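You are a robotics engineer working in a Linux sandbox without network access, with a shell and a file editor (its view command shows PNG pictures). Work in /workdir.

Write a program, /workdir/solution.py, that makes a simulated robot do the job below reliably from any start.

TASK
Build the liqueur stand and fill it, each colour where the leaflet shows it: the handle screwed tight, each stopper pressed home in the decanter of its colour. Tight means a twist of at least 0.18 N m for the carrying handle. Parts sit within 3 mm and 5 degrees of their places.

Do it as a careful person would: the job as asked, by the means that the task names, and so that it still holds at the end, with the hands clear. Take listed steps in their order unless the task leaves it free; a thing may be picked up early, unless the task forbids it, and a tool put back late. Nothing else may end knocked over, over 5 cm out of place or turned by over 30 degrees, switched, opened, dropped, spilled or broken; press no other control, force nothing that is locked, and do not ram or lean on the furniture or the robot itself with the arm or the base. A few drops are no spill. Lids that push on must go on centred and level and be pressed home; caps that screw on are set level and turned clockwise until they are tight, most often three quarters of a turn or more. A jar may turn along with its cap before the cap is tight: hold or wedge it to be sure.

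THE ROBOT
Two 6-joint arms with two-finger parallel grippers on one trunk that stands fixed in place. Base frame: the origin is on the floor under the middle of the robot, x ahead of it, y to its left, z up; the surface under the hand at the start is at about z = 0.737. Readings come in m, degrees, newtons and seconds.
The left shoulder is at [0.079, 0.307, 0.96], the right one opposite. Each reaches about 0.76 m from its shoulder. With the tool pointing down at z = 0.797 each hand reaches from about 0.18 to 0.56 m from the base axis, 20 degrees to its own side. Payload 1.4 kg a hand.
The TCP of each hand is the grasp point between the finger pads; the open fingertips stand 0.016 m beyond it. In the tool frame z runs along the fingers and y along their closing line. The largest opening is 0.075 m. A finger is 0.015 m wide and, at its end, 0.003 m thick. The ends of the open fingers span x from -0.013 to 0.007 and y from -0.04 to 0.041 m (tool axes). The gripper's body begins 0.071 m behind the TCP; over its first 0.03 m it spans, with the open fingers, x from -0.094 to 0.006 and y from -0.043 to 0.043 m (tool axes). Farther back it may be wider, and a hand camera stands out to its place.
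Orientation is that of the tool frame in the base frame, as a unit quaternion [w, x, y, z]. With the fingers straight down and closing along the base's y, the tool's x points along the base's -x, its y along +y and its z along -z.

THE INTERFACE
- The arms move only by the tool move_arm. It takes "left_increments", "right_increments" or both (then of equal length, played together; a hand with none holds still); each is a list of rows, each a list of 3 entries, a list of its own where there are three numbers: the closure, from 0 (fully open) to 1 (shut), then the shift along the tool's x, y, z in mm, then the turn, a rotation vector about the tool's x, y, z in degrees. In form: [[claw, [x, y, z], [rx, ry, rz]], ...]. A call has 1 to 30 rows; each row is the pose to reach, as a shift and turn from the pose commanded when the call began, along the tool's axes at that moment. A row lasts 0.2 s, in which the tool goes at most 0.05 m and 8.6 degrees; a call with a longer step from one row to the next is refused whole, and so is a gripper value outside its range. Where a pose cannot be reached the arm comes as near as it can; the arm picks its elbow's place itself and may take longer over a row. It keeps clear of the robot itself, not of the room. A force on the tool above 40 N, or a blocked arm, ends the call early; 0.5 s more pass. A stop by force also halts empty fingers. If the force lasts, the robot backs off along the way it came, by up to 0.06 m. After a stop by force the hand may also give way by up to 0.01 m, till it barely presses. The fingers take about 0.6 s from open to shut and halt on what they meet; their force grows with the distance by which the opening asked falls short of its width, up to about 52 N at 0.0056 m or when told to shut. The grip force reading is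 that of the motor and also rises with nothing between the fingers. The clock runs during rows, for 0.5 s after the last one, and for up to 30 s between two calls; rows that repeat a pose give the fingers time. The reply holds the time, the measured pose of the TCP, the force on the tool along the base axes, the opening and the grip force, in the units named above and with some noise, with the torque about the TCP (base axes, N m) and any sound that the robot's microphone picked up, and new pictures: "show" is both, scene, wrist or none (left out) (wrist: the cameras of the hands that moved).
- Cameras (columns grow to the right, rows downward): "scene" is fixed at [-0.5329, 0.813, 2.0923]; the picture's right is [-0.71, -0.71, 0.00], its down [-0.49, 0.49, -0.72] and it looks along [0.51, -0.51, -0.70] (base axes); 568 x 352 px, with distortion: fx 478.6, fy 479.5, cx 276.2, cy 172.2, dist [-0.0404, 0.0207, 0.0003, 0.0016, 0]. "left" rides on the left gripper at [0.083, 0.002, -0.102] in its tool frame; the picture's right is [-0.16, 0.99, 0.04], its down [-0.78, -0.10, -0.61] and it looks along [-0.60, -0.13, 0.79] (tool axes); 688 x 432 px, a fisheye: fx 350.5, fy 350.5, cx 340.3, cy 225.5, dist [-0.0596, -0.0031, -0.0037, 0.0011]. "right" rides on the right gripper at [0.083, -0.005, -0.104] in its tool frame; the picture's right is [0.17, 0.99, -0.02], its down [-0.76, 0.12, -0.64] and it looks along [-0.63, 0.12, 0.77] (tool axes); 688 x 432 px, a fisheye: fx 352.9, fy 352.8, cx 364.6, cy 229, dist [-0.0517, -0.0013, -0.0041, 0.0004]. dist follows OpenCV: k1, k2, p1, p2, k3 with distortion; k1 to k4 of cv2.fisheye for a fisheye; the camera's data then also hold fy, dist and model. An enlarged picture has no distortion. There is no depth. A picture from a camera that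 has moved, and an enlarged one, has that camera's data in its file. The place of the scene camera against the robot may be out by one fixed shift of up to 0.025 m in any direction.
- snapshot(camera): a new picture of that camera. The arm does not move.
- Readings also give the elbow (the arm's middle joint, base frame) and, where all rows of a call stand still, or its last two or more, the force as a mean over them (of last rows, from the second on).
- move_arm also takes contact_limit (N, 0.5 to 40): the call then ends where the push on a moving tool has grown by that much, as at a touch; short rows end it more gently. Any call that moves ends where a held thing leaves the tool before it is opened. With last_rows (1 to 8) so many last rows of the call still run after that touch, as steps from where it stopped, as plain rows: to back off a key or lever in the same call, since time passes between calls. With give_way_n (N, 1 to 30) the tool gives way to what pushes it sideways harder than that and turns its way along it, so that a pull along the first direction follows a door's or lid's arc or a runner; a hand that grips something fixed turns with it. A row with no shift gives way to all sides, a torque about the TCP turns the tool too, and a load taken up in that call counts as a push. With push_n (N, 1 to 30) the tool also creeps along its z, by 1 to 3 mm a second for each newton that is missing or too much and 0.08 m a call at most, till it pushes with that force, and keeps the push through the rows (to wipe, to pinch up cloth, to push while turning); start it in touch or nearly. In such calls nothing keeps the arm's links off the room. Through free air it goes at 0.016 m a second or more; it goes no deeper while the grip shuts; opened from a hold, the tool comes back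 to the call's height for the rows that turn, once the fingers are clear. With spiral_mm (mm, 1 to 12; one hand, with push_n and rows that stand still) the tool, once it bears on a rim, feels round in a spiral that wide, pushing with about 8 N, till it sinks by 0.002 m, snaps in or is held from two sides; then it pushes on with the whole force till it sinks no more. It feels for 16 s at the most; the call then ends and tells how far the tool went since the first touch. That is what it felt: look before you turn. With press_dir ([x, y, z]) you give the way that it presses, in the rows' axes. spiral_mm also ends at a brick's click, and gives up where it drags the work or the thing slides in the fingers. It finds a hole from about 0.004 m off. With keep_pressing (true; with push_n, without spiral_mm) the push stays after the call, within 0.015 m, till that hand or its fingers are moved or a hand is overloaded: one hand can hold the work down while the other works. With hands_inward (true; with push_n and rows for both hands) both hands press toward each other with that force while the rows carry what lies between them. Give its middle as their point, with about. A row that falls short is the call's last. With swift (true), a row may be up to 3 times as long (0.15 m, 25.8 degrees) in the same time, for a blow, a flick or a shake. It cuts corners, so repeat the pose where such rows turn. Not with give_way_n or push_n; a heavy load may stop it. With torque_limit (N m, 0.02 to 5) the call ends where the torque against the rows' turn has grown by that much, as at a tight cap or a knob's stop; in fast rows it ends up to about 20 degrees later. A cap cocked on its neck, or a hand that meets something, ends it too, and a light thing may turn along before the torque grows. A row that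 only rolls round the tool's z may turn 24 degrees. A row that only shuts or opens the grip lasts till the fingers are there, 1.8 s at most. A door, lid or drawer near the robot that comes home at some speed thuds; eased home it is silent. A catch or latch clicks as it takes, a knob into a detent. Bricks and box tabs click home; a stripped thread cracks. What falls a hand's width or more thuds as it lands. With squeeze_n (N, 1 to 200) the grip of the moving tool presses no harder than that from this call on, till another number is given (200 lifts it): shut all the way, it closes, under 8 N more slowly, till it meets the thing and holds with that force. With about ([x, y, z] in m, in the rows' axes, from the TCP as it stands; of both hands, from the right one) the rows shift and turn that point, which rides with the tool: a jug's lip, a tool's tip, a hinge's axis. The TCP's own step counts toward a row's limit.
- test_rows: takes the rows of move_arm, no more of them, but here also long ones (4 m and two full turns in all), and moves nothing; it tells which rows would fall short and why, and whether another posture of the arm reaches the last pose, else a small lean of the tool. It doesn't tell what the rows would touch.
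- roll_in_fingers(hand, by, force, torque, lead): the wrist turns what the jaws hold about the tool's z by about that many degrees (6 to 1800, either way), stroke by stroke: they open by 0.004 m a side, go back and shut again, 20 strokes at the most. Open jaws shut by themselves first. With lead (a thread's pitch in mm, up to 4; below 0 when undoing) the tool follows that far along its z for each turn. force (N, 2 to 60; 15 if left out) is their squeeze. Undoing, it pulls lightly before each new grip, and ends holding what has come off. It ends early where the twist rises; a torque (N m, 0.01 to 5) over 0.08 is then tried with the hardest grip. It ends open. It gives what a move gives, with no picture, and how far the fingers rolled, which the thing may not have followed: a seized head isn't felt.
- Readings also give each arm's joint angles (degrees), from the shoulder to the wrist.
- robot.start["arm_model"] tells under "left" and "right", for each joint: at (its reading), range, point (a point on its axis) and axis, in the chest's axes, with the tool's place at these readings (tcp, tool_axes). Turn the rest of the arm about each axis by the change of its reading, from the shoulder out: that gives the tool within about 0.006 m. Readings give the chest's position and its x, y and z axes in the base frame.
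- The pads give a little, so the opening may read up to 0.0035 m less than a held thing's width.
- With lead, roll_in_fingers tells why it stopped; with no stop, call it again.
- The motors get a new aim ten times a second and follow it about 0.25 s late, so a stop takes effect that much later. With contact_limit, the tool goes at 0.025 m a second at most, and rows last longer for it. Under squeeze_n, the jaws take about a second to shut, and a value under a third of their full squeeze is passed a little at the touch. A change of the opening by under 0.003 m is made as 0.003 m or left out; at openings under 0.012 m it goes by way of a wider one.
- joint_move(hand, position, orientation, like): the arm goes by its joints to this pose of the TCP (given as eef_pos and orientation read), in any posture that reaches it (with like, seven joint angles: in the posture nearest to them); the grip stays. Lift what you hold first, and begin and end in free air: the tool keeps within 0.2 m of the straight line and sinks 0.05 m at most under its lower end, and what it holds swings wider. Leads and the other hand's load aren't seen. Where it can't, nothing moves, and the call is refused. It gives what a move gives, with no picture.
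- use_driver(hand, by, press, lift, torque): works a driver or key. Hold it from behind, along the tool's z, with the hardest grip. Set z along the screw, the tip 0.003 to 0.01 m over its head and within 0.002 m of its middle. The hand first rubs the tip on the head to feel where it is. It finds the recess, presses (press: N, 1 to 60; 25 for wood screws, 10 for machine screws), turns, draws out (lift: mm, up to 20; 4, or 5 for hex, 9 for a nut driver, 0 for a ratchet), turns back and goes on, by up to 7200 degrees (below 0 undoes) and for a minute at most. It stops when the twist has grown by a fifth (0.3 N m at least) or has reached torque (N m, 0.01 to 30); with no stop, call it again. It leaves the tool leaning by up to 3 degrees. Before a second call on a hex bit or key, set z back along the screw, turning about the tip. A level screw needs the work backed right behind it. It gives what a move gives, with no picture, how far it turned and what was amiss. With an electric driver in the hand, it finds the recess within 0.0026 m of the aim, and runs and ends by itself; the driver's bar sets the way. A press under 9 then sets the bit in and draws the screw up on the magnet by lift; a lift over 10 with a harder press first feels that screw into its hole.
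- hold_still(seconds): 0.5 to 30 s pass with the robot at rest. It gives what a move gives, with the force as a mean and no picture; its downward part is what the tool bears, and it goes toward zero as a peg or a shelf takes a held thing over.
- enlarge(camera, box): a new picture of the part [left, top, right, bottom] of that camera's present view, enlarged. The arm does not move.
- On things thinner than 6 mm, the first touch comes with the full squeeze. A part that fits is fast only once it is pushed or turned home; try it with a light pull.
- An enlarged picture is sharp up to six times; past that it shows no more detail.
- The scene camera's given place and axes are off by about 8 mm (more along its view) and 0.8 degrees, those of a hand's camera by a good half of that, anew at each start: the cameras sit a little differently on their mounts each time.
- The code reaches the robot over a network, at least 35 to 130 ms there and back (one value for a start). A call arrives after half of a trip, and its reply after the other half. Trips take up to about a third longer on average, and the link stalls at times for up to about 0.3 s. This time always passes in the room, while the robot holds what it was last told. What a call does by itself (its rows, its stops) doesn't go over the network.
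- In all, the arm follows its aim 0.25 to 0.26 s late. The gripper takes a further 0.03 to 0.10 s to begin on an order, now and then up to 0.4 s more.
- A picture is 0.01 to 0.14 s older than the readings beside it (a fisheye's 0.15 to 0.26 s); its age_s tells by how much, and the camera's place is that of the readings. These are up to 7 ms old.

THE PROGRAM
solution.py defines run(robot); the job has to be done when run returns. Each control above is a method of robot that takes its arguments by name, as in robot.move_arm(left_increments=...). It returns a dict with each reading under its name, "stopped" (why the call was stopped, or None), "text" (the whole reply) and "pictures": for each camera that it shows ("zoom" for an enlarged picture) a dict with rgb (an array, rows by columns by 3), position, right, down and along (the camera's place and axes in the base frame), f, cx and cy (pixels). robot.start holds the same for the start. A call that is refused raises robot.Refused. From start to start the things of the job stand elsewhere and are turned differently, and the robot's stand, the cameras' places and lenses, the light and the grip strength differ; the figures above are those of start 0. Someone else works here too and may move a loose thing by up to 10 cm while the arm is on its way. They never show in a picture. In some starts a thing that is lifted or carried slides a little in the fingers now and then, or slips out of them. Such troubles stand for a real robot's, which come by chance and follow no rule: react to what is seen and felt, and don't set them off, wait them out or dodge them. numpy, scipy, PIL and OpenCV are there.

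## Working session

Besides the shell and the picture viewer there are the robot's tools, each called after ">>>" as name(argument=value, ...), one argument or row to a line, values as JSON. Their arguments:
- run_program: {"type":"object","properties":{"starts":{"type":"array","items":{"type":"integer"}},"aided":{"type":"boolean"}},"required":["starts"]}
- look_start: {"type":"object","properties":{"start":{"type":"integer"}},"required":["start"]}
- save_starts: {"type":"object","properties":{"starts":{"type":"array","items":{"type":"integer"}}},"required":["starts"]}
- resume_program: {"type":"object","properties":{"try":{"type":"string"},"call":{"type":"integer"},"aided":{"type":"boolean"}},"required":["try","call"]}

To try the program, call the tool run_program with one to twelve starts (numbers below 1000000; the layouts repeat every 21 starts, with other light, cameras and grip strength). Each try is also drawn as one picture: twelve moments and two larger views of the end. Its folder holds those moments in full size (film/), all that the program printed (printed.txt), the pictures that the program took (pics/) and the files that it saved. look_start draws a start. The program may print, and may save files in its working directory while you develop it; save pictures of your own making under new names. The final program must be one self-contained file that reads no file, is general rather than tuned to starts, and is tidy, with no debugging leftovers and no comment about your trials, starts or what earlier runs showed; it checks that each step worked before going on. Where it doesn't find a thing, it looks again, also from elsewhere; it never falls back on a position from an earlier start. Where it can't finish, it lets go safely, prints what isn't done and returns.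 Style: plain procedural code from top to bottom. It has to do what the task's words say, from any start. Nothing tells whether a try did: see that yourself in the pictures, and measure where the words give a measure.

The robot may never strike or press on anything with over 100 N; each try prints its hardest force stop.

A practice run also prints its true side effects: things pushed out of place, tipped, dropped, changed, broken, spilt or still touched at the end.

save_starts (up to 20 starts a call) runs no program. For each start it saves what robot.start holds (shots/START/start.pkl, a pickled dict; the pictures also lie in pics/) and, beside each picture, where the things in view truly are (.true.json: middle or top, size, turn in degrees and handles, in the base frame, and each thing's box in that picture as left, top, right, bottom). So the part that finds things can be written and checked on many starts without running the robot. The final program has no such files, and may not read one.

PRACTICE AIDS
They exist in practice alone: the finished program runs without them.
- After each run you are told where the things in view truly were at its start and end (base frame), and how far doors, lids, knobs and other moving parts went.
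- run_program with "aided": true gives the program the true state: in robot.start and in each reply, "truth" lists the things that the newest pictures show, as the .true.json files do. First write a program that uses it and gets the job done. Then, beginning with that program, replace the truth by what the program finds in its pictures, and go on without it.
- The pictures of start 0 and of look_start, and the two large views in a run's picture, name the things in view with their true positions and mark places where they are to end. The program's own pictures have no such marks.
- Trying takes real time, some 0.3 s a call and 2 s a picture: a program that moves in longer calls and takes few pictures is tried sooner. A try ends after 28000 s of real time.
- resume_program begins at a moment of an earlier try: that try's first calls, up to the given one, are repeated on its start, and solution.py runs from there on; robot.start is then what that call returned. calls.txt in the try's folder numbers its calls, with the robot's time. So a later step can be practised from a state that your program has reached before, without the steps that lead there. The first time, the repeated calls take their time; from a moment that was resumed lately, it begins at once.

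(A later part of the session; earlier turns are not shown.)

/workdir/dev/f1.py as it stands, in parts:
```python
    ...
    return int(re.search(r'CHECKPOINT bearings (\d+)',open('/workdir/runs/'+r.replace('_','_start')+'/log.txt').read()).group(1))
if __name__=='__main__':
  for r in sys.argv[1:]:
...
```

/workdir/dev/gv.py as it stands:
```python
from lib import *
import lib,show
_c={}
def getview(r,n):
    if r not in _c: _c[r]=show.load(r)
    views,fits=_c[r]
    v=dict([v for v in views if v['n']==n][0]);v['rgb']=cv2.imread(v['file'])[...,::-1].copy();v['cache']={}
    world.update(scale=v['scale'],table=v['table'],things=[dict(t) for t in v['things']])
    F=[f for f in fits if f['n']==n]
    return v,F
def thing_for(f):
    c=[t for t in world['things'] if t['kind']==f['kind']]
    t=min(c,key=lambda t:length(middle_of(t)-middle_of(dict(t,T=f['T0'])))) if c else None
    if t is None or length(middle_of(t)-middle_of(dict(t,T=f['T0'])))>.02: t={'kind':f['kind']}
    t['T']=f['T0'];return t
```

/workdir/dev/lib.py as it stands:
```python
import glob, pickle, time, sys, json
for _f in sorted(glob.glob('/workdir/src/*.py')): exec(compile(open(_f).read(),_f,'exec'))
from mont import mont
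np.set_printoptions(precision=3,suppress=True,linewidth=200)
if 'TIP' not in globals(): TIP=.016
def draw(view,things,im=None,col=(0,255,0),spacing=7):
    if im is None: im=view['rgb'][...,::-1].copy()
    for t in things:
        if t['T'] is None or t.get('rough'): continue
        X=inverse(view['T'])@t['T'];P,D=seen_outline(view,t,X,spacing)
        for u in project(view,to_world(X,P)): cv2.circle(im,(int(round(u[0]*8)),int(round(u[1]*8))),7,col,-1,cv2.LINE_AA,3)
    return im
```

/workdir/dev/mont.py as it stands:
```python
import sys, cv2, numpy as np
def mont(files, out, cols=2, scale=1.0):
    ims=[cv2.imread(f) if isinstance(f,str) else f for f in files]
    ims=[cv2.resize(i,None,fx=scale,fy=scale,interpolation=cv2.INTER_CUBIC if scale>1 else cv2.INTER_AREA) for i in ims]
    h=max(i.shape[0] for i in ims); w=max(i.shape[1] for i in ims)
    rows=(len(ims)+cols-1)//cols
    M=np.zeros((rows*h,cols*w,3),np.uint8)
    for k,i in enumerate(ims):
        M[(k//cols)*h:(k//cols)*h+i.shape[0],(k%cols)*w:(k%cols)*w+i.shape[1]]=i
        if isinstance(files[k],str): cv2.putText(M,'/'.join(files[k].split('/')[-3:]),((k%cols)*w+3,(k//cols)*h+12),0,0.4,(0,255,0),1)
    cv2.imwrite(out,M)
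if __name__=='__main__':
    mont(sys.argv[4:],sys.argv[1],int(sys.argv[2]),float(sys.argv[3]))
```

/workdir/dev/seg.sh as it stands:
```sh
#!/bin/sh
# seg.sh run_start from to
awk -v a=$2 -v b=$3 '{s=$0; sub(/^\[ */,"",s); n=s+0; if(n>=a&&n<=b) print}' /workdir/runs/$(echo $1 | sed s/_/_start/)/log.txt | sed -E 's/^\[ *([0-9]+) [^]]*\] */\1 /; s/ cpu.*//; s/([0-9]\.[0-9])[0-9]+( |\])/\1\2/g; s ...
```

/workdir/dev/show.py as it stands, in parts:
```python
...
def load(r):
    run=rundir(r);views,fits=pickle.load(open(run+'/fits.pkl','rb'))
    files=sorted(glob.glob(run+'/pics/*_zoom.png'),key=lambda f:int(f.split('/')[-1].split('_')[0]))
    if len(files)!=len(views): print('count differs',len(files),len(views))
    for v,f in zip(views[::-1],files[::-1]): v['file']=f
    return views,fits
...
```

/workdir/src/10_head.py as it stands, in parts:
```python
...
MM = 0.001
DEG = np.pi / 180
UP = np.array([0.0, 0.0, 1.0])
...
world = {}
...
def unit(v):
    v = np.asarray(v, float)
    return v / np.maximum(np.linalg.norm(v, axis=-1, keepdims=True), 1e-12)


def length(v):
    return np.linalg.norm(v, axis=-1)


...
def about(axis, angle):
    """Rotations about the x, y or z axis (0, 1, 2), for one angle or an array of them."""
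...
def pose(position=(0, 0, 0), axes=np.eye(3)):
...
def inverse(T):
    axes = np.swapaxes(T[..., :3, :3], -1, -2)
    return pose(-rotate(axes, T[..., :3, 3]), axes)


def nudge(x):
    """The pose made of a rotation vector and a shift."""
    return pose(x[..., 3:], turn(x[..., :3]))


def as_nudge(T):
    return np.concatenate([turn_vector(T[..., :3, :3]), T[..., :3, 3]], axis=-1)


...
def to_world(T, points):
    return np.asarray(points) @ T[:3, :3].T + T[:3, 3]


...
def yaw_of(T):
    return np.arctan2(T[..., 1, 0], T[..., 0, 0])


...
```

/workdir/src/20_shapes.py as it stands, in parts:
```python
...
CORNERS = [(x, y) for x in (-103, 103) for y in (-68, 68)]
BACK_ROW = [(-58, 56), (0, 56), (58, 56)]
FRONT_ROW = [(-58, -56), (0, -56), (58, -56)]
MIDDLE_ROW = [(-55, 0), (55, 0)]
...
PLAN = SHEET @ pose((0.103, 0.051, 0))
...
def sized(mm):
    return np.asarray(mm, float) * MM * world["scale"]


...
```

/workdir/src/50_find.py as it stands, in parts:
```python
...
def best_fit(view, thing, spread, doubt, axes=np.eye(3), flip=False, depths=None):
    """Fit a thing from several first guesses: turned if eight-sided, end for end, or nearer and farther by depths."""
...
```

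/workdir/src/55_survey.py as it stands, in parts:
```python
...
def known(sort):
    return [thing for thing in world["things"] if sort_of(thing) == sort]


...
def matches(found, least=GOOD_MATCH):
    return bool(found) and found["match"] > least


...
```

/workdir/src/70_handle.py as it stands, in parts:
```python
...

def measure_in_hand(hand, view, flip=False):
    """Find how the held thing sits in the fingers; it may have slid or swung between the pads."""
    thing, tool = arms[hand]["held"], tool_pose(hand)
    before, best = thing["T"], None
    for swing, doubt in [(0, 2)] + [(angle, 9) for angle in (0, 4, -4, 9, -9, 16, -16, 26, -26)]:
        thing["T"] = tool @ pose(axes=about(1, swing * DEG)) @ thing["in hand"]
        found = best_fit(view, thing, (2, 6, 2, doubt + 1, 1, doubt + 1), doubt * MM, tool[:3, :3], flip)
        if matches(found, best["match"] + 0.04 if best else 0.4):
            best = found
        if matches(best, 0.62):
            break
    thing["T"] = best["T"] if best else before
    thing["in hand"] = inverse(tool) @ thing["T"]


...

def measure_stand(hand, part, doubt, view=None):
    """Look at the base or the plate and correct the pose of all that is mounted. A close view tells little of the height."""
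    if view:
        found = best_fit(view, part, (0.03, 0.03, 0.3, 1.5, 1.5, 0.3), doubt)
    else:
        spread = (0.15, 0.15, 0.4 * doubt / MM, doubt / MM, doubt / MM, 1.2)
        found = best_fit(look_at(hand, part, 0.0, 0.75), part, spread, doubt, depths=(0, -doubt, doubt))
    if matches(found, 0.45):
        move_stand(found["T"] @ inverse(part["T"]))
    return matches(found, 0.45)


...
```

View /workdir/runs/031_start226/film.png

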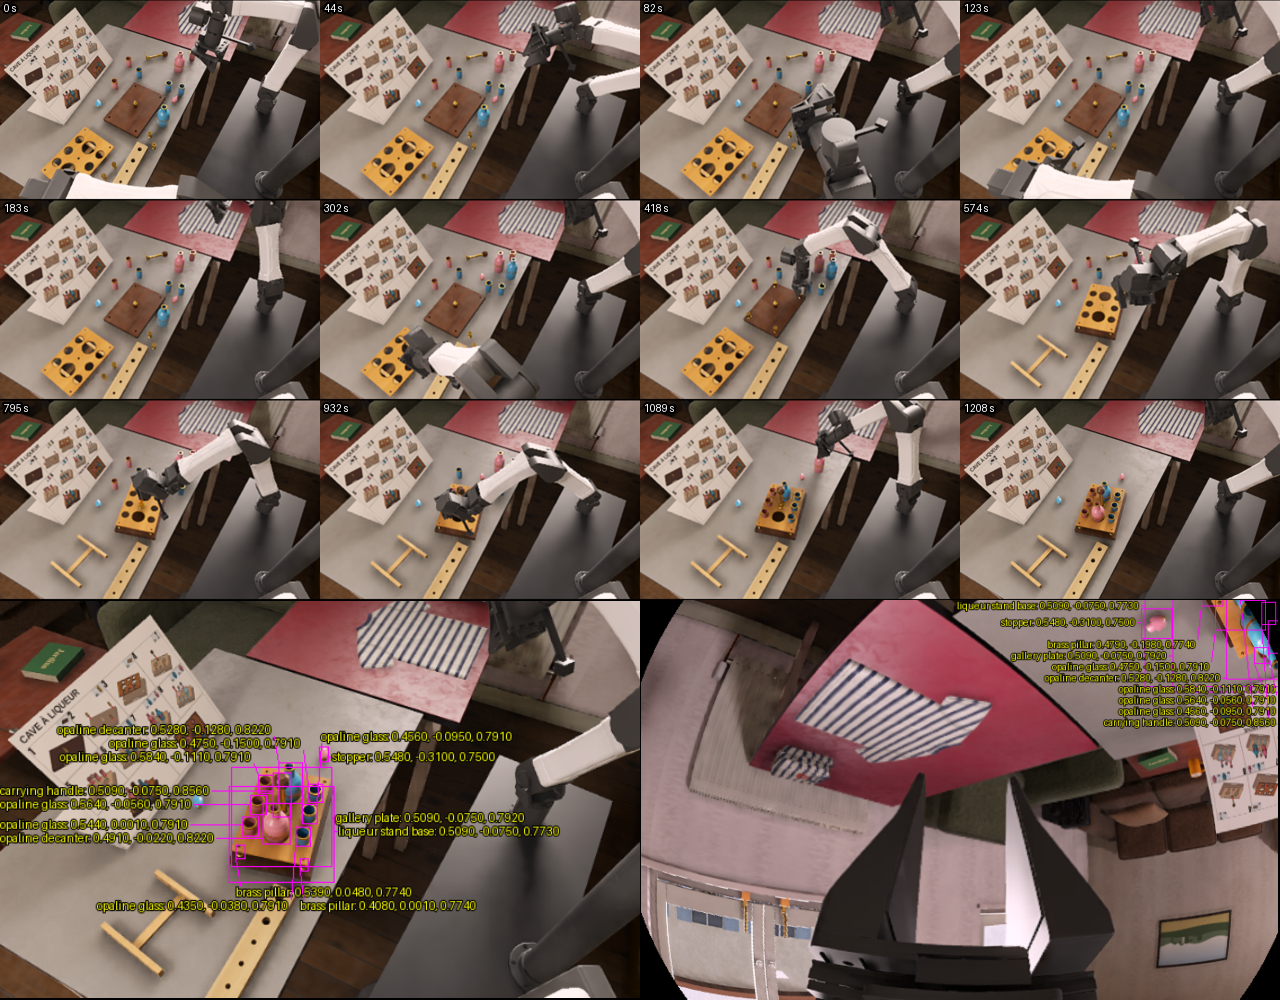

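```bash
cd /workdir/dev; cat > sg.sh <<'E'
#!/bin/sh
# compact segment: best fit per call only
./seg.sh $1 $2 $3 | grep -v -E "scan|take_stock|PLAN|CHECKPOINT| push " | awk '{ if ($4 ~ /^[01]\.[0-9]+\/[0-9]+$/) { k=$1 $2 $3; split($4,a,"/"); if(k!=pk){ if(pl)print pl; pl=$0; pb=a[1]; pk=k } else if(a[1]>pb){pl=$0;pb=a[1]} } else { if(pl)print pl; pl="";pk=""; print } } END{if(pl)print pl}' | sed -E 's/(glide . \[[^]]*\] miss \[[^]]*\]) \[[^]]*\] F \[[^ ]* [^ ]* ([^]]*)\] \[[^]]*\]/\1 Fz \2/; s/ 57\.[0-9]\]/]/' | cut -c1-120
E
chmod +x sg.sh; ./sg.sh 031_199 163 226 | grep -v -E "^(18[0-3]|20[2-9]|21[0-2]) glide"; python3 show.py a 4 0.5 '031_199:n in (167,168,169,170,171,172,173,174,175,186,187,194,195,196,197,219,220,221,222)'
```

```text
165 in_hand pillar 0.77/278 d [-0.0 0. 0.4] [0.6 -0.1] foot [589.7 -49.6 46.6]
166 stand base 0.79/335 d [0.6 1.0 0.1] [0.0 0.0] foot [516.5 -152.8 0.4]
167 glide l [1.7 0.4 -19.6] miss [-0.6 -0.6 0.6] Fz 0.1 w 15.3 
168 in_hand pillar 0.76/274 d [0.4 -0.1 -0.0] [0.4 -0.2] foot [591.3 -49.9 27.6]
168 stand base 0.73/155 d [0.0 1.0 0.1] [0.0 0.0] foot [516.5 -151.8 0.5]
169 glide l [0.1 1.9 -0.4] miss [-1.0 0.0 -2.7] Fz -1.6 w 15.3 
170 glide l [1.0 -0.0 2.7] miss [-0.2 1.2 -1.2] Fz -1.4 w 15.3 
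171 in_hand pillar 0.74/278 d [-0.2 -0.2 -0.1] [-0.1 -0.2] foot [591.4 -46.9 25.8]
171 stand base 0.65/140 d [-1.7 2.6 1.1] [-0.0 -0.0] foot [514.8 -149.1 1.7]
172 glide l [-1.5 1.8 2.5] miss [-1.2 0.6 -2.0] Fz -2.3 w 15.3 
173 glide l [1.2 -0.6 2.0] miss [-0.7 0.5 -1.6] Fz -1.9 w 15.3 
174 in_hand pillar 0.76/278 d [0.3 -0.0 0.1] [0.2 -0.0] foot [589.2 -44.8 26.9]
174 stand base 0.64/139 d [-0.9 0.4 0.8] [-0.0 -0.] foot [513.9 -148.7 2.6]
175 glide l [-0.3 -0.1 2.3] miss [-0.6 0.8 -0.3] Fz 0.5 w 15.3 
175 > sink left [585.6 -46.4 781.7] dict 4
176 glide l [0.1 -0.4 -11.1] miss [2.3 -0.4 5.2] Fz 2. w 15.3 
177 glide l [-4.2 1.7 1.5] miss [0.8 0.1 0.5] Fz -1.8 w 15.3 
178 glide l [-0.8 -0.1 -7.3] miss [1.9 -0.5 5.3] Fz 2. w 15.3 
179 glide l [-0.1 0.7 1.6] miss [-0.1 -0.3 0.0] Fz -1.2 w 15.3 
184 glide l [-1.7 -0.6 -9.6] miss [2.2 -1.8 4.6] Fz 4. w 15.3 
184 < sink False
185 glide l [0.0 0.0 23.4] miss [0.4 0.4 -0.2] Fz -2.1 w 15.3 
187 in_hand pillar 0.74/278 d [-0.2 0.2 0.0] [-0.1 0.4] foot [588.1 -45.4 47.9]
188 stand base 0.80/335 d [2.5 -4.1 -1.8] [0.0 0.0] foot [516.4 -152.9 0.8]
189 glide l [3.7 -4.3 -20.4] miss [-0.2 2.0 0.7] Fz 0.9 w 15.3 
190 glide l [0.2 -2.0 -0.7] miss [1.0 0.0 1.5] Fz 1.5 w 15.3 
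191 in_hand pillar 0.77/279 d [-0.1 -0.1 -0.2] [-0.0 -0.1] foot [592.8 -49.4 28.7]
191 stand base 0.71/151 d [-2.6 0.2 -0.1] [0.0 0.0] foot [513.8 -152.7 0.6]
192 glide l [-3.5 0.2 -1.5] miss [-0.8 0.4 -2.4] Fz -1.5 w 15.3 
193 glide l [0.8 -0.4 2.4] miss [-0.3 1.5 -0.3] Fz -2.3 w 15.3 
194 in_hand pillar 0.75/278 d [0.2 0.3 0.1] [-0.0 -0.3] foot [589.0 -47.1 27.0]
194 stand base 0.62/140 d [0.2 2.3 1.5] [-0.0 -0.] foot [514.0 -150.4 2.1]
195 glide l [0.2 0.6 1.6] miss [0. -0.8 -0.3] Fz -1.8 w 15.3 
196 in_hand pillar 0.77/278 d [0.2 -0.3 0.0] [-0.1 0.1] foot [589.6 -48.0 28.5]
196 stand base 0.67/157 d [-0.5 1.8 0.5] [0.0 -0.] foot [513.4 -148.6 2.6]
197 glide l [-0.2 2.5 0.8] miss [0.2 -0.1 0.1] Fz -2.4 w 15.3 
197 > sink left [582.7 -40.6 783.5] dict 8
198 glide l [-0.7 0.4 -11.6] miss [1.1 -0.4 5.5] Fz 0.9 w 15.3 
199 glide l [-3.1 1.7 1.6] miss [0.8 -1.0 0.0] Fz -3. w 15.3 
200 glide l [-0.8 1.0 -7.1] miss [1.8 -1.2 5.0] Fz 2.7 w 15.3 
201 glide l [-2.8 -0.2 1.6] miss [0.4 -1.1 -0.2] Fz -3.6 w 15.3 
213 glide l [6.4 1.8 1.6] miss [0.8 -0.4 3.0] Fz 0.1 w 15.3 
214 glide l [-0.8 0.4 -9.6] miss [1.2 -1.2 4.6] Fz 1.6 w 15.3 
214 < sink False
215 glide l [-0.0 -0.1 25.3] miss [0.6 -0.8 0.7] Fz -1.8 w 15.3 
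217 in_hand pillar 0.76/278 d [-0.4 0.1 -0.0] [-0.1 0.0] foot [589.1 -45.1 47.9]
218 stand base 0.79/335 d [4.0 -3.7 -1.9] [-0.0 -0.0] foot [517.5 -152.3 0.7]
219 glide l [3.6 -3.3 -20.5] miss [-0.7 0.3 2.1] Fz 1. w 15.3 
220 glide l [0.7 -0.3 -2.1] miss [-0.0 -0.7 1.1] Fz 0.3 w 15.3 
221 in_hand pillar 0.76/276 d [0.3 -0.2 0.1] [0.1 0.2] foot [592.8 -49.5 28.7]
221 stand base 0.70/152 d [-1.0 0.1 0.0] [0.0 -0.] foot [516.5 -152.1 0.8]
221 > sink left [583.0 -41.2 783.5] dict 12
222 glide l [-1.6 1.2 -12.7] miss [-0.2 -1.5 2.1] Fz 1.2 w 15.3 
223 glide l [0.5 1.3 -8.6] miss [-0.3 -1.3 2.5] Fz 0.1 w 15.3 
223 < sink True
223 < lead_in True
225 glide l [-0.1 -0.2 40.] miss [1.0 0.2 0.7] Fz -1.6 w 28.1 
225 > sits_in left pillarbrass dict
226 sits_in pillar 0.88/354 d [-0.9 -0.5 0.4] [-0.3 0.1] foot [591.1 -49.1 11.9]
226 < sits_in True
226 < bring pillarbrass
226 > bring pillar dict (dict,dict)
226 MOVE pillar 1.3 right base [540.6 43.0 771.1] [0.6 -0.0 -0.7] [0.1 0.9 0.] grip [-4.8 0. 34.3] 29
226 > pick dict
7
```

View /workdir/v/a.png

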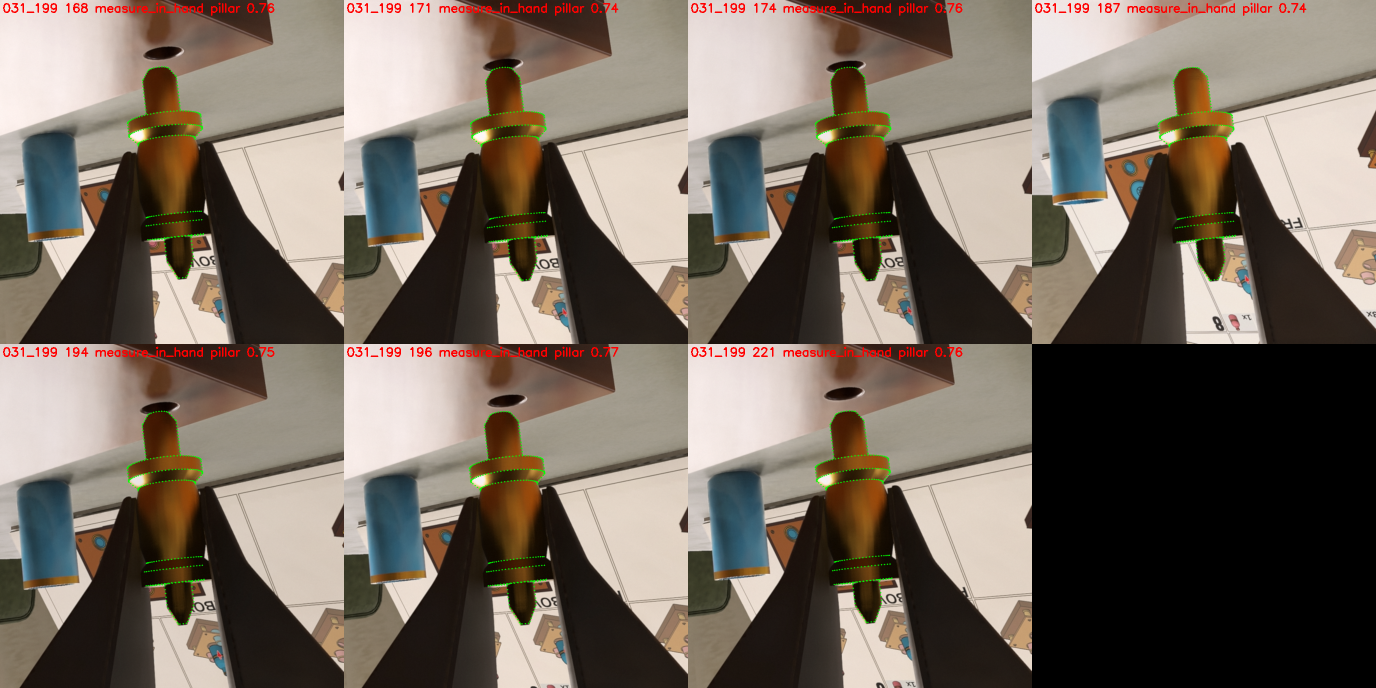

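```bash
cd /workdir/dev; ./sg.sh 031_204 616 735 | grep -E "MOVE|in_hand|stand|sink|sits_in " | head -40;  ./sg.sh 031_204 651 658 | grep glide; echo; ./sg.sh 031_193 578 637 | grep -E "MOVE|in_hand|stand|sink|sits_in "; ./sg.sh 031_193 600 606 | grep glide; echo;  ./sg.sh 031_199 296 372 | grep -E "MOVE|in_hand|stand|sink|sits_in |lead_in"
```

```text
616 MOVE glass 1.1 right plate [439.9 -316.5 795.1] [0.0 0.4 -0.8] [0.9 -0.1 0.] grip [4. 0. 53.5] 42
626 in_hand glass 0.98/347 d [2.5 -0.8 -0.4] [-4.8 2.5] foot [443.7 -315.6 37.9]
629 in_hand glass 0.86/333 d [0.8 0.4 0.] [-1.3 -0.3] foot [567.7 -86.4 78.0]
630 stand plate 0.87/266 d [-1.4 -1.2 0.0] [-0.1 0.0] foot [515. -66.5 48.5]
632 in_hand glass 0.87/341 d [0.1 0.0 0.2] [-0.3 -0.4] foot [567.1 -84.6 56.4]
632 stand plate 0.72/131 d [-0.1 1.3 0.1] [0. 0.0] foot [514.8 -65.1 48.6]
635 in_hand glass 0.79/344 d [0.9 0.2 0.3] [-2.0 -0.5] foot [569.4 -82.8 58.2]
635 stand plate 0.75/133 d [0.4 0.2 0.4] [-0. 0.] foot [515.3 -64.9 49.1]
637 in_hand glass 0.84/342 d [0.5 0.1 0.5] [-1.6 -0.1] foot [568.6 -82.4 58.3]
637 stand plate 0.79/142 d [3.5 0.7 0.6] [-0.0 0.0] foot [518.8 -64.1 49.8]
641 > find_stand_again right
643 find_stand_again plate 0.59/182 d [-11.2 -0.7 0.1] [0.8 1.4] foot [507.6 -64.9 49.9]
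643 < find_stand_again None
645 in_hand glass 0.75/351 d [0.3 0.0 -0.3] [-0.4 0.] foot [555.5 -83.9 75.9]
646 stand plate 0.85/241 d [2.9 -2.1 -1.8] [0. 0.0] foot [510.5 -67.0 48.0]
649 in_hand glass 0.84/348 d [0.4 -0.4 -0.1] [-0.1 0.7] foot [561.1 -86.6 56.8]
649 stand plate 0.78/159 d [1.0 0.9 -0.2] [0. 0.] foot [511.6 -66.1 47.7]
651 in_hand glass 0.81/349 d [0.0 0.0 0.1] [0.1 0.5] foot [562.3 -85.6 57.6]
651 stand plate 0.77/158 d [0.3 0.4 0.1] [0. 0.] foot [512.0 -65.7 47.8]
651 > sink right [557.7 -87.1 818.6] dictblue 8
668 < sink False
671 in_hand glass 0.85/349 d [0.1 0.0 0.0] [0.5 0.0] foot [561.4 -85.6 73.6]
672 stand plate 0.86/243 d [0.1 0.4 0.9] [-0.0 0.0] foot [512.1 -65.2 48.8]
674 in_hand glass 0.79/348 d [0.1 -0.4 -0.0] [-0.4 0.4] foot [563.1 -83.5 58.5]
674 stand plate 0.78/151 d [-0.6 -0.1 -0.8] [0.0 -0.] foot [511.5 -65.3 47.9]
676 in_hand glass 0.79/334 d [0.3 -0.2 -0.4] [-0.3 0.2] foot [563.2 -83.0 56.7]
676 stand plate 0.81/155 d [0.7 -0.1 -0.0] [0. 0.] foot [512.2 -65.5 47.9]
676 > sink right [562.0 -87.6 816.9] dictblue 12
701 < sink False
705 in_hand glass 0.87/349 d [-0.2 0.4 0.2] [-2.1 2.2] foot [443.0 -315.8 23.0]
706 > sink right [438.6 -316.4 795.3] dict 0
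707 < sink True
709 MOVE glass 1.6 right plate [530.6 -374.0 792.0] [0.8 0.3 -0.5] [-0.3 0.9 -0.] grip [-6.9 0. 50.6] 42
722 in_hand glass 0.91/196 d [-0.6 1.2 0.2] [0.4 -0.9] foot [534.3 -369.0 36.5]
726 in_hand glass 0.91/184 d [-0.0 -0.1 -0.0] [0.0 0.6] foot [563.0 -85.1 75.5]
727 stand plate 0.73/434 d [-3.2 -2.3 -1.0] [-0.0 0.0] foot [509.0 -67.8 46.9]
729 in_hand glass 0.83/183 d [0.0 -0.0 0.1] [0.2 0.5] foot [559.1 -85.5 55.5]
729 stand plate 0.72/293 d [-0.2 0.7 0.1] [0.0 0.0] foot [508.8 -67.1 47.1]
729 > sink right [562.4 -91. 814.2] dictblue 4
732 < sink True
652 glide r [0.6 0.7 -12.9] miss [-0.3 1.1 5.5] Fz 3.4 w 27.7 
653 glide r [-0.2 -2.1 1.5] miss [-0.5 1.1 0.2] Fz -0.7 w 27.7 
654 glide r [0.5 -1.1 -7.3] miss [-0.1 1.9 5.6] Fz 2.7 w 27.7 
655 glide r [-0.8 -3.4 1.5] miss [0.9 1.1 0.2] Fz -0.8 w 27.7 
656 glide r [-0.9 -1.1 -7.4] miss [-0.9 2.3 5.7] Fz 3. w 27.7 
657 glide r [4.3 -0.2 1.5] miss [0.7 -0.7 1.3] Fz -0.3 w 27.7 
658 glide r [-0.7 0.7 -8.6] miss [0.6 0.8 4.7] Fz 1.8 w 27.7 

578 sits_in glass 0.90/288 d [0.0 -0.3 0.6] [0.0 0.1] foot [584.8 -101.1 22.3]
578 < sits_in True
578 MOVE decanter 1.2 right plate [526.4 -285.8 846.9] [0.8 0.4 -0.3] [-0.4 0.8 0.] grip [-2.7 0. 101.5] 35
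589 in_hand decanter 0.69/291 d [-0.0 0.4 0.3] [1.0 0.5] foot [523.4 -284.7 34.3]
594 in_hand decanter 0.68/279 d [-0.1 0.1 0.0] [-0.3 0.3] foot [579.4 20.0 79.5]
595 stand plate 0.88/225 d [0.0 0.5 0.1] [0.2 0.0] foot [559.1 -25.9 48.3]
597 in_hand decanter 0.64/281 d [0.2 -0.2 -0.1] [0.2 0.1] foot [581.3 22.7 54.8]
597 stand plate 0.79/67 d [-3.5 -0.1 1.0] [-0.0 0.] foot [555.5 -26.1 49.4]
600 in_hand decanter 0.68/279 d [-0.5 0.1 0.1] [0.4 0.0] foot [577.4 23.0 56.0]
600 stand plate 0.71/86 d [-0.5 0.6 0.7] [-0.0 -0.0] foot [555.0 -25.5 50.2]
600 > sink right [579.3 23.1 869.6] dictpink 4
609 < sink False
612 in_hand decanter 0.65/290 d [-2.6 1.0 0.4] [3.2 -1.1] foot [572.3 25.3 77.8]
613 stand plate 0.53/188 d [2.6 0.0 -1.2] [-0.1 0.1] foot [557.6 -25.4 49.0]
615 in_hand decanter 0.62/286 d [-0.1 0.0 -0.4] [0.0 0.0] foot [580.6 23.4 56.6]
615 stand plate 0.98/48 d [-2.6 -0.0 0.2] [0.0 0.0] foot [554.9 -25.5 49.2]
618 in_hand decanter 0.64/285 d [-0. 0.0 0.1] [-0.0 0.2] foot [577.6 22.5 55.7]
618 stand plate 0.73/71 d [1.3 -0.1 0.6] [-0.0 -0.0] foot [556.2 -25.6 49.9]
620 in_hand decanter 0.64/285 d [0.1 -0.1 -0.1] [-0.1 0.1] foot [578.9 23.1 57.5]
620 stand plate 0.98/45 d [-0.8 -0.4 0.1] [0.0 0.0] foot [555.4 -26.1 50.0]
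621 > sink right [576.0 24.0 871.6] dictpink 8
634 < sink True
636 > sits_in right decanterpink dictpink
637 sits_in decanter 0.71/272 d [3.8 -1.3 -1.4] [-0.1 0.] foot [582.4 20.9 22.0]
637 < sits_in True
637 MOVE decanter 0.4 right plate [606.7 -351.0 848.8] [0.5 -0.0 -0.8] [0.0 1. 0.] grip [-1.5 0. 103.0] 35
601 glide r [-0.6 -0.1 -8.9] miss [0.9 -0.0 5.1] Fz 3. w 21.7 
602 glide r [-1.9 0.0 1.5] miss [0.6 0.2 -0.0] Fz -2.2 w 21.7 
603 glide r [-0.6 -0.2 -6.6] miss [1.2 -0.3 4.9] Fz 2.9 w 21.7 
604 glide r [0.5 0.5 1.5] miss [-0.0 0.9 0.1] Fz -2.3 w 21.7 
605 glide r [0.0 -0.9 -6.6] miss [0.5 -0.1 4.8] Fz 2.5 w 21.7 
606 glide r [-4.3 1.4 1.5] miss [2.3 -1.6 -0.1] Fz -1.7 w 21.7 

296 sits_in pillar 0.90/351 d [0.2 -0.1 0.2] [-0.1 -0.1] foot [441.2 -257.9 11.8]
296 < sits_in True
296 MOVE plate 4.4 left base [679.9 116.9 763.1] [0.7 -0.2 -0.6] [0.3 0.9 -0.] grip [-0. 2.1 4.1] 72
310 in_hand plate 0.98/281 d [0.0 -0.0 1.0] [-0.6 -0.1] foot [677.3 121.1 58.3]
310 > lead_in left dict
310 < lead_in False
310 > lead_in left dict
312 in_hand plate 0.98/282 d [0.0 -0.0 -0.2] [0.6 -0.3] foot [638.3 117.2 42.2]
313 > sink left [639.5 116.6 768.0] dict 0
314 < sink True
314 < lead_in True
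316 MOVE plate 3.8 left base [637.4 118.9 763.0] [0.6 -0.4 -0.6] [0.5 0.8 0.] grip [-0. 2.1 4.1] 72
326 in_hand plate 0.98/265 d [0.0 -0.1 3.2] [-1.1 -1.7] foot [638.1 115.5 61.3]
326 > lead_in left dict
329 in_hand plate 0.98/264 d [0.0 -0.0 -0.4] [-0.0 -0.2] foot [515.4 -152.9 92.5]
330 stand base 0.78/192 d [0.9 2.6 -0.7] [0.0 0.] foot [517.3 -151.7 0.1]
332 in_hand plate 0.98/265 d [0.0 0. -0.0] [0.1 0.0] foot [517.0 -151.8 74.9]
332 stand base 0.66/146 d [-0.4 -0.4 -0.1] [0.0 0.0] foot [516.8 -152.2 -0.]
332 > sink left [515.6 -153.0 792.0] dict 4
341 < sink False
344 in_hand plate 0.98/267 d [0.0 -0.0 -0.0] [0.0 -0.0] foot [517.3 -151.9 91.3]
345 stand base 0.74/198 d [0.4 -0.2 0.8] [0.0 0.1] foot [517.3 -152.5 0.8]
348 in_hand plate 0.99/268 d [-0.0 -0.0 -0.2] [-0.1 0.0] foot [518.0 -153.3 73.9]
348 stand base 0.67/147 d [-1.0 -0.5 -0.4] [0. 0.0] foot [516.2 -153.0 0.3]
350 in_hand plate 0.98/268 d [0.0 -0.0 0.0] [0.0 -0.2] foot [516.3 -152.2 71.8]
350 stand base 0.66/147 d [-0.3 -0.4 0.4] [0. 0.0] foot [515.8 -153.5 0.7]
350 > sink left [515.9 -150.8 791.5] dict 8
369 < sink True
369 < lead_in True
371 > sits_in left platewood dict
372 sits_in plate 0.68/247 d [1.2 0.0 -0.1] [0.1 0.0] foot [517.1 -153.4 51.9]
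372 < sits_in True
```

```bash
cd /workdir/dev; cat > t2.py <<'E'
from gv import *
import glob,pickle,sys
rows=[]
def level(T): return pose(T[:3,3],about(2,yaw_of(T)))
D=sorted(glob.glob('/workdir/runs/029_*')+glob.glob('/workdir/runs/03[01]_*'))
for d in D[int(sys.argv[1])::2]:
    r=d.split('/')[-1].replace('start','');views,fits=show.load(r)
    wide=None;seqs=[]
    for v in views:
        F=[f for f in fits if f['n']==v['n']]
        S=[f for f in F if f['by']=='measure_stand'];H=[f for f in F if f['by']=='measure_in_hand']
        P=[f for f in F if f['by']=='sits_in']
        if any(f['by']=='measure' for f in F): seqs=[]
        if S and not H: wide=max(S,key=lambda f:f['match']);seqs.append((wide,[]))
        if S and H and seqs: seqs[-1][1].append((v['n'],max(S,key=lambda f:f['match']),max(H,key=lambda f:f['match'])))
        if P:
            pf=max(P,key=lambda f:f['match'])
            for w,cl in seqs:
                if not cl or cl[0][2]['kind']!=pf['kind'] or pf['kind']=='stopper' or pf['match']<.5: continue
                row={'r':r,'kind':pf['kind'],'wide':w['T'],'end':pf['T'],'views':[]}
                for n,s,h in cl:
                    vv,_=getview(r,n);part=known(w['kind'])[0];part['T']=level(w['T'])
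                    f=best_fit(vv,part,(0.15,0.15,0.3,2,2,1.5),4*MM)
                    part['T']=level(row['views'][-1]['g']['T']) if row['views'] and row['views'][-1]['g'] else level(w['T'])
                    g=best_fit(vv,part,(0.03,0.03,0.3,1.5,1.5,.3),4*MM)
                    row['views'].append(dict(n=n,f=f,g=g,cam=vv['T'],focal=vv['f'],run=s['T'],held=h['T']))
                row['scale']=world['scale'];rows.append(row)
            seqs=[]
pickle.dump(rows,open(f'/tmp/rows{sys.argv[1]}.pkl','wb'))
E
time (OMP_NUM_THREADS=1 python3 t2.py 0 & OMP_NUM_THREADS=1 python3 t2.py 1; wait)
cat > t3.py <<'E'
from lib import *
import pickle
rows=sum([pickle.load(open(f'/tmp/rows{i}.pkl','rb')) for i in (0,1)],[])
def level(T): return pose(T[:3,3],about(2,yaw_of(T)))
def kal(T,v,se,sp):
    f=v['f']
    if not matches(f,.45): return T
    c=f['centre'];d=as_nudge(inverse(T@c)@f['T']@c)
    px=se*MM*v['focal']/length(v['cam'][:3,3]-v['held'][:3,3])
    I=f['info']*(0.4/px)**2/min(40,f['count'])
    P=np.diag(1/(np.array(sp)*np.repeat([DEG,MM],3))**2)
    return level(T@c@nudge(np.linalg.solve(I+P,I@d))@inverse(c))
def seq(se,sp,anch=False):
    def g(row):
        T=level(row['wide'])
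        for v in row['views'][-1 if anch else 0:]: T=kal(T,v,se,sp)
        return T
    return g
V={'wide':lambda r:r['wide'],'run':lambda r:r['views'][-1]['run'],'flat.3':lambda r:(r['views'][-1]['g'] or {'T':r['wide']})['T']}
for se in (.02,.05,.1,.2):
    for sp in ((.02,.02,.3,1.3,1.3,.8),(.02,.02,.15,1.3,1.3,.4)):
        V[f'k{se} {sp[2:]}']=seq(se,sp)
V['anch.05']=seq(.05,(.02,.02,.3,1.3,1.3,.8),True)
def err(row,T):
    world['scale']=row['scale'];k=row['kind']
    p=to_world(row['end'],UP*{'pillar':.012,'handle':.005,'glass':.032,'decanter':.032,'plate':0}[k])
    spots={'pillar':[(*c,22.3) for c in CORNERS],'handle':[(0,0,13)],'plate':[(0,0,49.5)]}.get(k) or [(*c,5) for c in BACK_ROW+FRONT_ROW+MIDDLE_ROW]
    c=min(sized(spots),key=lambda c:length(to_world(row['wide'],c)-p))
    a=unit((p-row['views'][-1]['cam'][:3,3])*[1,1,0]);return np.array([a,np.cross(UP,a),UP])@(to_world(level(T),c)-p)*1e3
if __name__=='__main__':
  for k in ('pillar','handle','glass','decanter','plate'):
    R=[r for r in rows if r['kind']==k and length(err(r,r['wide']))<15];print(k,len(R))
    for name,g in V.items():
        X=np.array([err(r,g(r)) for r in R]);h=length(X[:,:2])
        print('  ',name.ljust(30),X.mean(0).round(2),X.std(0).round(2),'p90',np.percentile(h,90).round(1),'>2.5:',(h>2.5).sum(),'max',h.max().round(1))
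E
python3 t3.py
```

```text
Traceback (most recent call last):
  File "/workdir/dev/t2.py", line 22, in <module>
    vv,_=getview(r,n);part=known(w['kind'])[0];part['T']=level(w['T'])
                           ~~~~~~~~~~~~~~~~^^^
IndexError: list index out of range

real	0m52.777s
user	1m4.581s
sys	0m2.175s
Traceback (most recent call last):
  File "/workdir/dev/t3.py", line 3, in <module>
    rows=sum([pickle.load(open(f'/tmp/rows{i}.pkl','rb')) for i in (0,1)],[])
                          ~~~~^^^^^^^^^^^^^^^^^^^^^^^^^^
FileNotFoundError: [Errno 2] No such file or directory: '/tmp/rows0.pkl'
```

```bash
cd /workdir/dev; sed -i "s/part=known(w\['kind'\])\[0\]/part=(known(w['kind']) or [{'kind':w['kind']}])[0]/" t2.py; OMP_NUM_THREADS=1 python3 t2.py 0; python3 t3.py
```

```text
pillar 104
   wide                           [-0.07  0.52 -0.95] [1.18 1.17 0.68] p90 2.4 >2.5: 10 max 7.8
   run                            [-0.62  0.15 -0.35] [1.46 0.92 1.78] p90 2.9 >2.5: 14 max 5.6
   flat.3                         [-0.33  0.18 -0.59] [0.88 0.92 0.94] p90 1.9 >2.5: 2 max 4.6
   k0.02 (0.3, 1.3, 1.3, 0.8)     [-0.55  0.2  -0.45] [1.05 0.97 1.08] p90 2.1 >2.5: 4 max 5.5
   k0.02 (0.15, 1.3, 1.3, 0.4)    [-0.47  0.2  -0.55] [0.98 0.97 0.96] p90 1.9 >2.5: 4 max 5.5
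   k0.05 (0.3, 1.3, 1.3, 0.8)     [-0.37  0.21 -0.63] [0.83 0.97 0.83] p90 1.8 >2.5: 3 max 5.6
   k0.05 (0.15, 1.3, 1.3, 0.4)    [-0.2   0.22 -0.77] [0.82 0.97 0.71] p90 1.8 >2.5: 2 max 5.6
   k0.1 (0.3, 1.3, 1.3, 0.8)      [-0.2   0.23 -0.78] [0.8  0.97 0.68] p90 1.7 >2.5: 2 max 5.8
   k0.1 (0.15, 1.3, 1.3, 0.4)     [-0.06  0.24 -0.86] [0.91 0.98 0.66] p90 1.9 >2.5: 3 max 5.7
   k0.2 (0.3, 1.3, 1.3, 0.8)      [-0.11  0.25 -0.85] [0.86 0.97 0.65] p90 1.8 >2.5: 2 max 5.9
   k0.2 (0.15, 1.3, 1.3, 0.4)     [-0.02  0.25 -0.9 ] [0.96 0.97 0.66] p90 1.9 >2.5: 4 max 5.8
   anch.05                        [-0.24  0.25 -0.74] [0.79 1.09 0.71] p90 1.7 >2.5: 2 max 7.8
handle 19
   wide                           [-0.32 -0.1  -2.39] [1.41 0.82 0.47] p90 2.3 >2.5: 1 max 4.7
   run                            [-0.04 -0.29 -2.12] [0.99 0.99 1.01] p90 2.0 >2.5: 1 max 3.8
   flat.3                         [ 0.15 -0.3  -2.35] [0.9  1.   0.64] p90 1.9 >2.5: 1 max 3.8
   k0.02 (0.3, 1.3, 1.3, 0.8)     [-0.1  -0.23 -2.21] [1.09 1.04 0.96] p90 2.2 >2.5: 2 max 3.8
   k0.02 (0.15, 1.3, 1.3, 0.4)    [-0.08 -0.23 -2.25] [1.05 1.04 0.88] p90 2.2 >2.5: 2 max 3.7
   k0.05 (0.3, 1.3, 1.3, 0.8)     [-0.15 -0.23 -2.24] [0.99 0.98 0.82] p90 2.2 >2.5: 1 max 3.2
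   k0.05 (0.15, 1.3, 1.3, 0.4)    [-0.1  -0.22 -2.32] [1.   0.96 0.67] p90 2.2 >2.5: 1 max 3.1
   k0.1 (0.3, 1.3, 1.3, 0.8)      [-0.14 -0.22 -2.3 ] [1.   0.91 0.67] p90 2.1 >2.5: 1 max 2.9
   k0.1 (0.15, 1.3, 1.3, 0.4)     [-0.09 -0.2  -2.39] [1.03 0.9  0.55] p90 2.1 >2.5: 1 max 3.0
   k0.2 (0.3, 1.3, 1.3, 0.8)      [-0.12 -0.2  -2.36] [1.01 0.84 0.57] p90 2.1 >2.5: 1 max 2.6
   k0.2 (0.15, 1.3, 1.3, 0.4)     [-0.08 -0.19 -2.41] [1.01 0.85 0.5 ] p90 2.1 >2.5: 1 max 2.7
   anch.05                        [-0.22 -0.21 -2.21] [1.03 0.92 0.8 ] p90 2.2 >2.5: 2 max 3.0
glass 122
   wide                           [-0.27 -0.33 -0.58] [1.   1.15 1.44] p90 2.1 >2.5: 7 max 7.3
   run                            [-0.27 -0.07 -0.49] [0.79 0.85 1.47] p90 1.8 >2.5: 1 max 3.3
   flat.3                         [-0.23 -0.07 -0.58] [0.83 0.85 1.44] p90 1.9 >2.5: 1 max 3.3
   k0.02 (0.3, 1.3, 1.3, 0.8)     [-0.23 -0.05 -0.61] [0.77 0.9  1.45] p90 1.8 >2.5: 1 max 3.6
   k0.02 (0.15, 1.3, 1.3, 0.4)    [-0.24 -0.05 -0.61] [0.77 0.89 1.45] p90 1.8 >2.5: 1 max 3.6
   k0.05 (0.3, 1.3, 1.3, 0.8)     [-0.24 -0.05 -0.6 ] [0.76 0.89 1.45] p90 1.8 >2.5: 1 max 3.6
   k0.05 (0.15, 1.3, 1.3, 0.4)    [-0.25 -0.05 -0.59] [0.77 0.89 1.44] p90 1.9 >2.5: 1 max 3.5
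   k0.1 (0.3, 1.3, 1.3, 0.8)      [-0.26 -0.05 -0.59] [0.76 0.89 1.44] p90 1.8 >2.5: 1 max 3.6
   k0.1 (0.15, 1.3, 1.3, 0.4)     [-0.27 -0.05 -0.58] [0.8  0.89 1.43] p90 1.9 >2.5: 3 max 3.6
   k0.2 (0.3, 1.3, 1.3, 0.8)      [-0.28 -0.06 -0.59] [0.77 0.89 1.42] p90 1.8 >2.5: 1 max 3.7
   k0.2 (0.15, 1.3, 1.3, 0.4)     [-0.28 -0.06 -0.58] [0.81 0.89 1.42] p90 1.9 >2.5: 3 max 3.7
   anch.05                        [-0.29 -0.04 -0.59] [0.9  0.93 1.45] p90 1.8 >2.5: 1 max 7.3
decanter 41
   wide                           [ 0.02 -0.02  0.16] [1.14 0.89 1.44] p90 2.0 >2.5: 4 max 3.8
   run                            [-0.15  0.01  0.36] [1.6  0.74 1.53] p90 2.6 >2.5: 6 max 5.0
   flat.3                         [-0.2  -0.03  0.38] [1.39 0.81 1.41] p90 2.0 >2.5: 3 max 5.1
   k0.02 (0.3, 1.3, 1.3, 0.8)     [-0.25  0.03  0.36] [1.41 0.85 1.4 ] p90 2.1 >2.5: 4 max 4.1
   k0.02 (0.15, 1.3, 1.3, 0.4)    [-0.23  0.04  0.36] [1.39 0.84 1.41] p90 2.1 >2.5: 4 max 4.1
   k0.05 (0.3, 1.3, 1.3, 0.8)     [-0.2   0.04  0.34] [1.32 0.83 1.4 ] p90 2.1 >2.5: 4 max 4.0
   k0.05 (0.15, 1.3, 1.3, 0.4)    [-0.15  0.04  0.32] [1.27 0.82 1.4 ] p90 2.1 >2.5: 4 max 3.9
   k0.1 (0.3, 1.3, 1.3, 0.8)      [-0.12  0.04  0.31] [1.2  0.81 1.39] p90 2.0 >2.5: 3 max 3.8
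   k0.1 (0.15, 1.3, 1.3, 0.4)     [-0.04  0.05  0.26] [1.16 0.81 1.39] p90 1.9 >2.5: 3 max 3.5
   k0.2 (0.3, 1.3, 1.3, 0.8)      [-0.03  0.05  0.26] [1.1  0.8  1.38] p90 1.8 >2.5: 2 max 3.2
   k0.2 (0.15, 1.3, 1.3, 0.4)     [0.04 0.06 0.21] [1.08 0.81 1.4 ] p90 1.8 >2.5: 2 max 3.1
   anch.05                        [-0.17  0.04  0.33] [1.29 0.83 1.4 ] p90 2.2 >2.5: 4 max 3.8
plate 25
   wide                           [ 0.4   1.11 -0.43] [0.65 1.   0.38] p90 2.6 >2.5: 3 max 3.5
   run                            [-0.04  0.61 -0.54] [0.62 0.89 0.72] p90 1.9 >2.5: 1 max 2.7
   flat.3                         [-0.03  0.59 -0.53] [0.64 0.88 0.58] p90 1.9 >2.5: 1 max 2.7
   k0.02 (0.3, 1.3, 1.3, 0.8)     [ 0.03  0.67 -0.57] [0.74 1.01 0.69] p90 2.0 >2.5: 2 max 3.5
   k0.02 (0.15, 1.3, 1.3, 0.4)    [ 0.03  0.67 -0.57] [0.73 1.01 0.69] p90 2.0 >2.5: 2 max 3.5
   k0.05 (0.3, 1.3, 1.3, 0.8)     [ 0.03  0.67 -0.57] [0.73 1.01 0.69] p90 2.0 >2.5: 2 max 3.5
   k0.05 (0.15, 1.3, 1.3, 0.4)    [ 0.03  0.67 -0.57] [0.73 1.01 0.67] p90 2.0 >2.5: 2 max 3.5
   k0.1 (0.3, 1.3, 1.3, 0.8)      [ 0.04  0.68 -0.57] [0.73 1.01 0.67] p90 2.0 >2.5: 2 max 3.5
   k0.1 (0.15, 1.3, 1.3, 0.4)     [ 0.03  0.69 -0.56] [0.74 1.01 0.6 ] p90 2.0 >2.5: 2 max 3.5
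   k0.2 (0.3, 1.3, 1.3, 0.8)      [ 0.05  0.71 -0.57] [0.74 1.01 0.6 ] p90 2.1 >2.5: 2 max 3.5
   k0.2 (0.15, 1.3, 1.3, 0.4)     [ 0.02  0.73 -0.52] [0.76 1.01 0.46] p90 2.1 >2.5: 2 max 3.5
   anch.05                        [ 0.03  0.68 -0.56] [0.74 1.01 0.67] p90 2.0 >2.5: 2 max 3.5
```

```bash
cd /workdir/dev; ./sg.sh 031_204 610 641 | cut -c1-100; python3 show.py a 4 0.5 '031_204:n in (626,629,630,632,637,651,676,729)'
```

```text
610 sits_in glass 0.75/335 d [0.1 0.8 1.2] [-0.3 0.2] foot [587. -29.6 23.3]
610 < sits_in True
610 < bring glassblue
610 > bring glass dictblue (dictblue)
610 MOVE glass 1.1 right plate [503.8 -427.3 795.9] [0.2 0.4 -0.8] [0.8 -0.4 -0.] grip [4. 0. 53.5] 
610 > pick dict
615 measure glass 0.02/243 d [-4.1 2.8 0.0] [0.0 0.0] foot [501.5 -421. 0.3]
615 > forget glassblue
615 < forget None
616 > forget glassblue
616 < forget None
616 < pick False
616 MOVE glass 1.1 right plate [439.9 -316.5 795.1] [0.0 0.4 -0.8] [0.9 -0.1 0.] grip [4. 0. 53.5] 4
616 > pick dict
619 measure glass 0.95/446 d [-0.4 -0.6 -0.0] [-0.8 0.7] foot [440.6 -313.5 -0.5]
620 glide r [-1.9 -0.7 1.7] miss [-0.6 0.6 -1.3] Fz -1.3 w 41.6 
621 glide r [1.2 -0.7 -34.6] miss [0.7 0.8 0.5] Fz 0.2 w 41.6 
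622 measure glass 0.76/552 d [0.5 -1.0 0.] [-2.0 2.1] foot [441.7 -315.2 -0.5]
623 glide r [-0.6 -1.3 -4.5] miss [-0.2 0.5 -0.9] Fz -1.4 w 41.6 
625 glide r [-1.6 0.2 39.9] miss [-0.1 0.2 -1.0] Fz -2.4 w 27.7 
626 in_hand glass 0.98/347 d [2.5 -0.8 -0.4] [-4.8 2.5] foot [443.7 -315.6 37.9]
626 < pick True
626 > lead_in right dictblue
629 in_hand glass 0.86/333 d [0.8 0.4 0.] [-1.3 -0.3] foot [567.7 -86.4 78.0]
630 stand plate 0.87/266 d [-1.4 -1.2 0.0] [-0.1 0.0] foot [515. -66.5 48.5]
631 glide r [-0.3 1.8 -21.0] miss [0.6 -0.0 -0.7] Fz 0.2 w 27.7 
632 in_hand glass 0.87/341 d [0.1 0.0 0.2] [-0.3 -0.4] foot [567.1 -84.6 56.4]
632 stand plate 0.72/131 d [-0.1 1.3 0.1] [0. 0.0] foot [514.8 -65.1 48.6]
633 glide r [-0.7 1.6 0.6] miss [0.1 -0.0 -3.3] Fz -0.4 w 27.7 
634 glide r [-0.1 0.0 3.3] miss [1.3 0.1 0.7] Fz -1.1 w 27.7 
635 in_hand glass 0.79/344 d [0.9 0.2 0.3] [-2.0 -0.5] foot [569.4 -82.8 58.2]
635 stand plate 0.75/133 d [0.4 0.2 0.4] [-0. 0.] foot [515.3 -64.9 49.1]
636 glide r [-0.8 0.1 -0.6] miss [0.6 0.4 0.2] Fz -0.2 w 27.7 
637 in_hand glass 0.84/342 d [0.5 0.1 0.5] [-1.6 -0.1] foot [568.6 -82.4 58.3]
637 stand plate 0.79/142 d [3.5 0.7 0.6] [-0.0 0.0] foot [518.8 -64.1 49.8]
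638 glide r [3.0 0.4 -0.1] miss [-3.8 -0.2 -0.4] Fz -0.3 w 27.7 
639 glide r [3.8 0.2 0.4] miss [-4.6 0.1 -1.8] Fz -0.7 w 27.7 
640 glide r [4.6 -0.1 1.8] miss [-5.7 0.1 -2.2] Fz -0.1 w 27.7 
641 glide r [2.9 -0.1 20.2] miss [-0.5 0.6 -1.5] Fz 0.5 w 27.7 
641 > find_stand_again right
8
```

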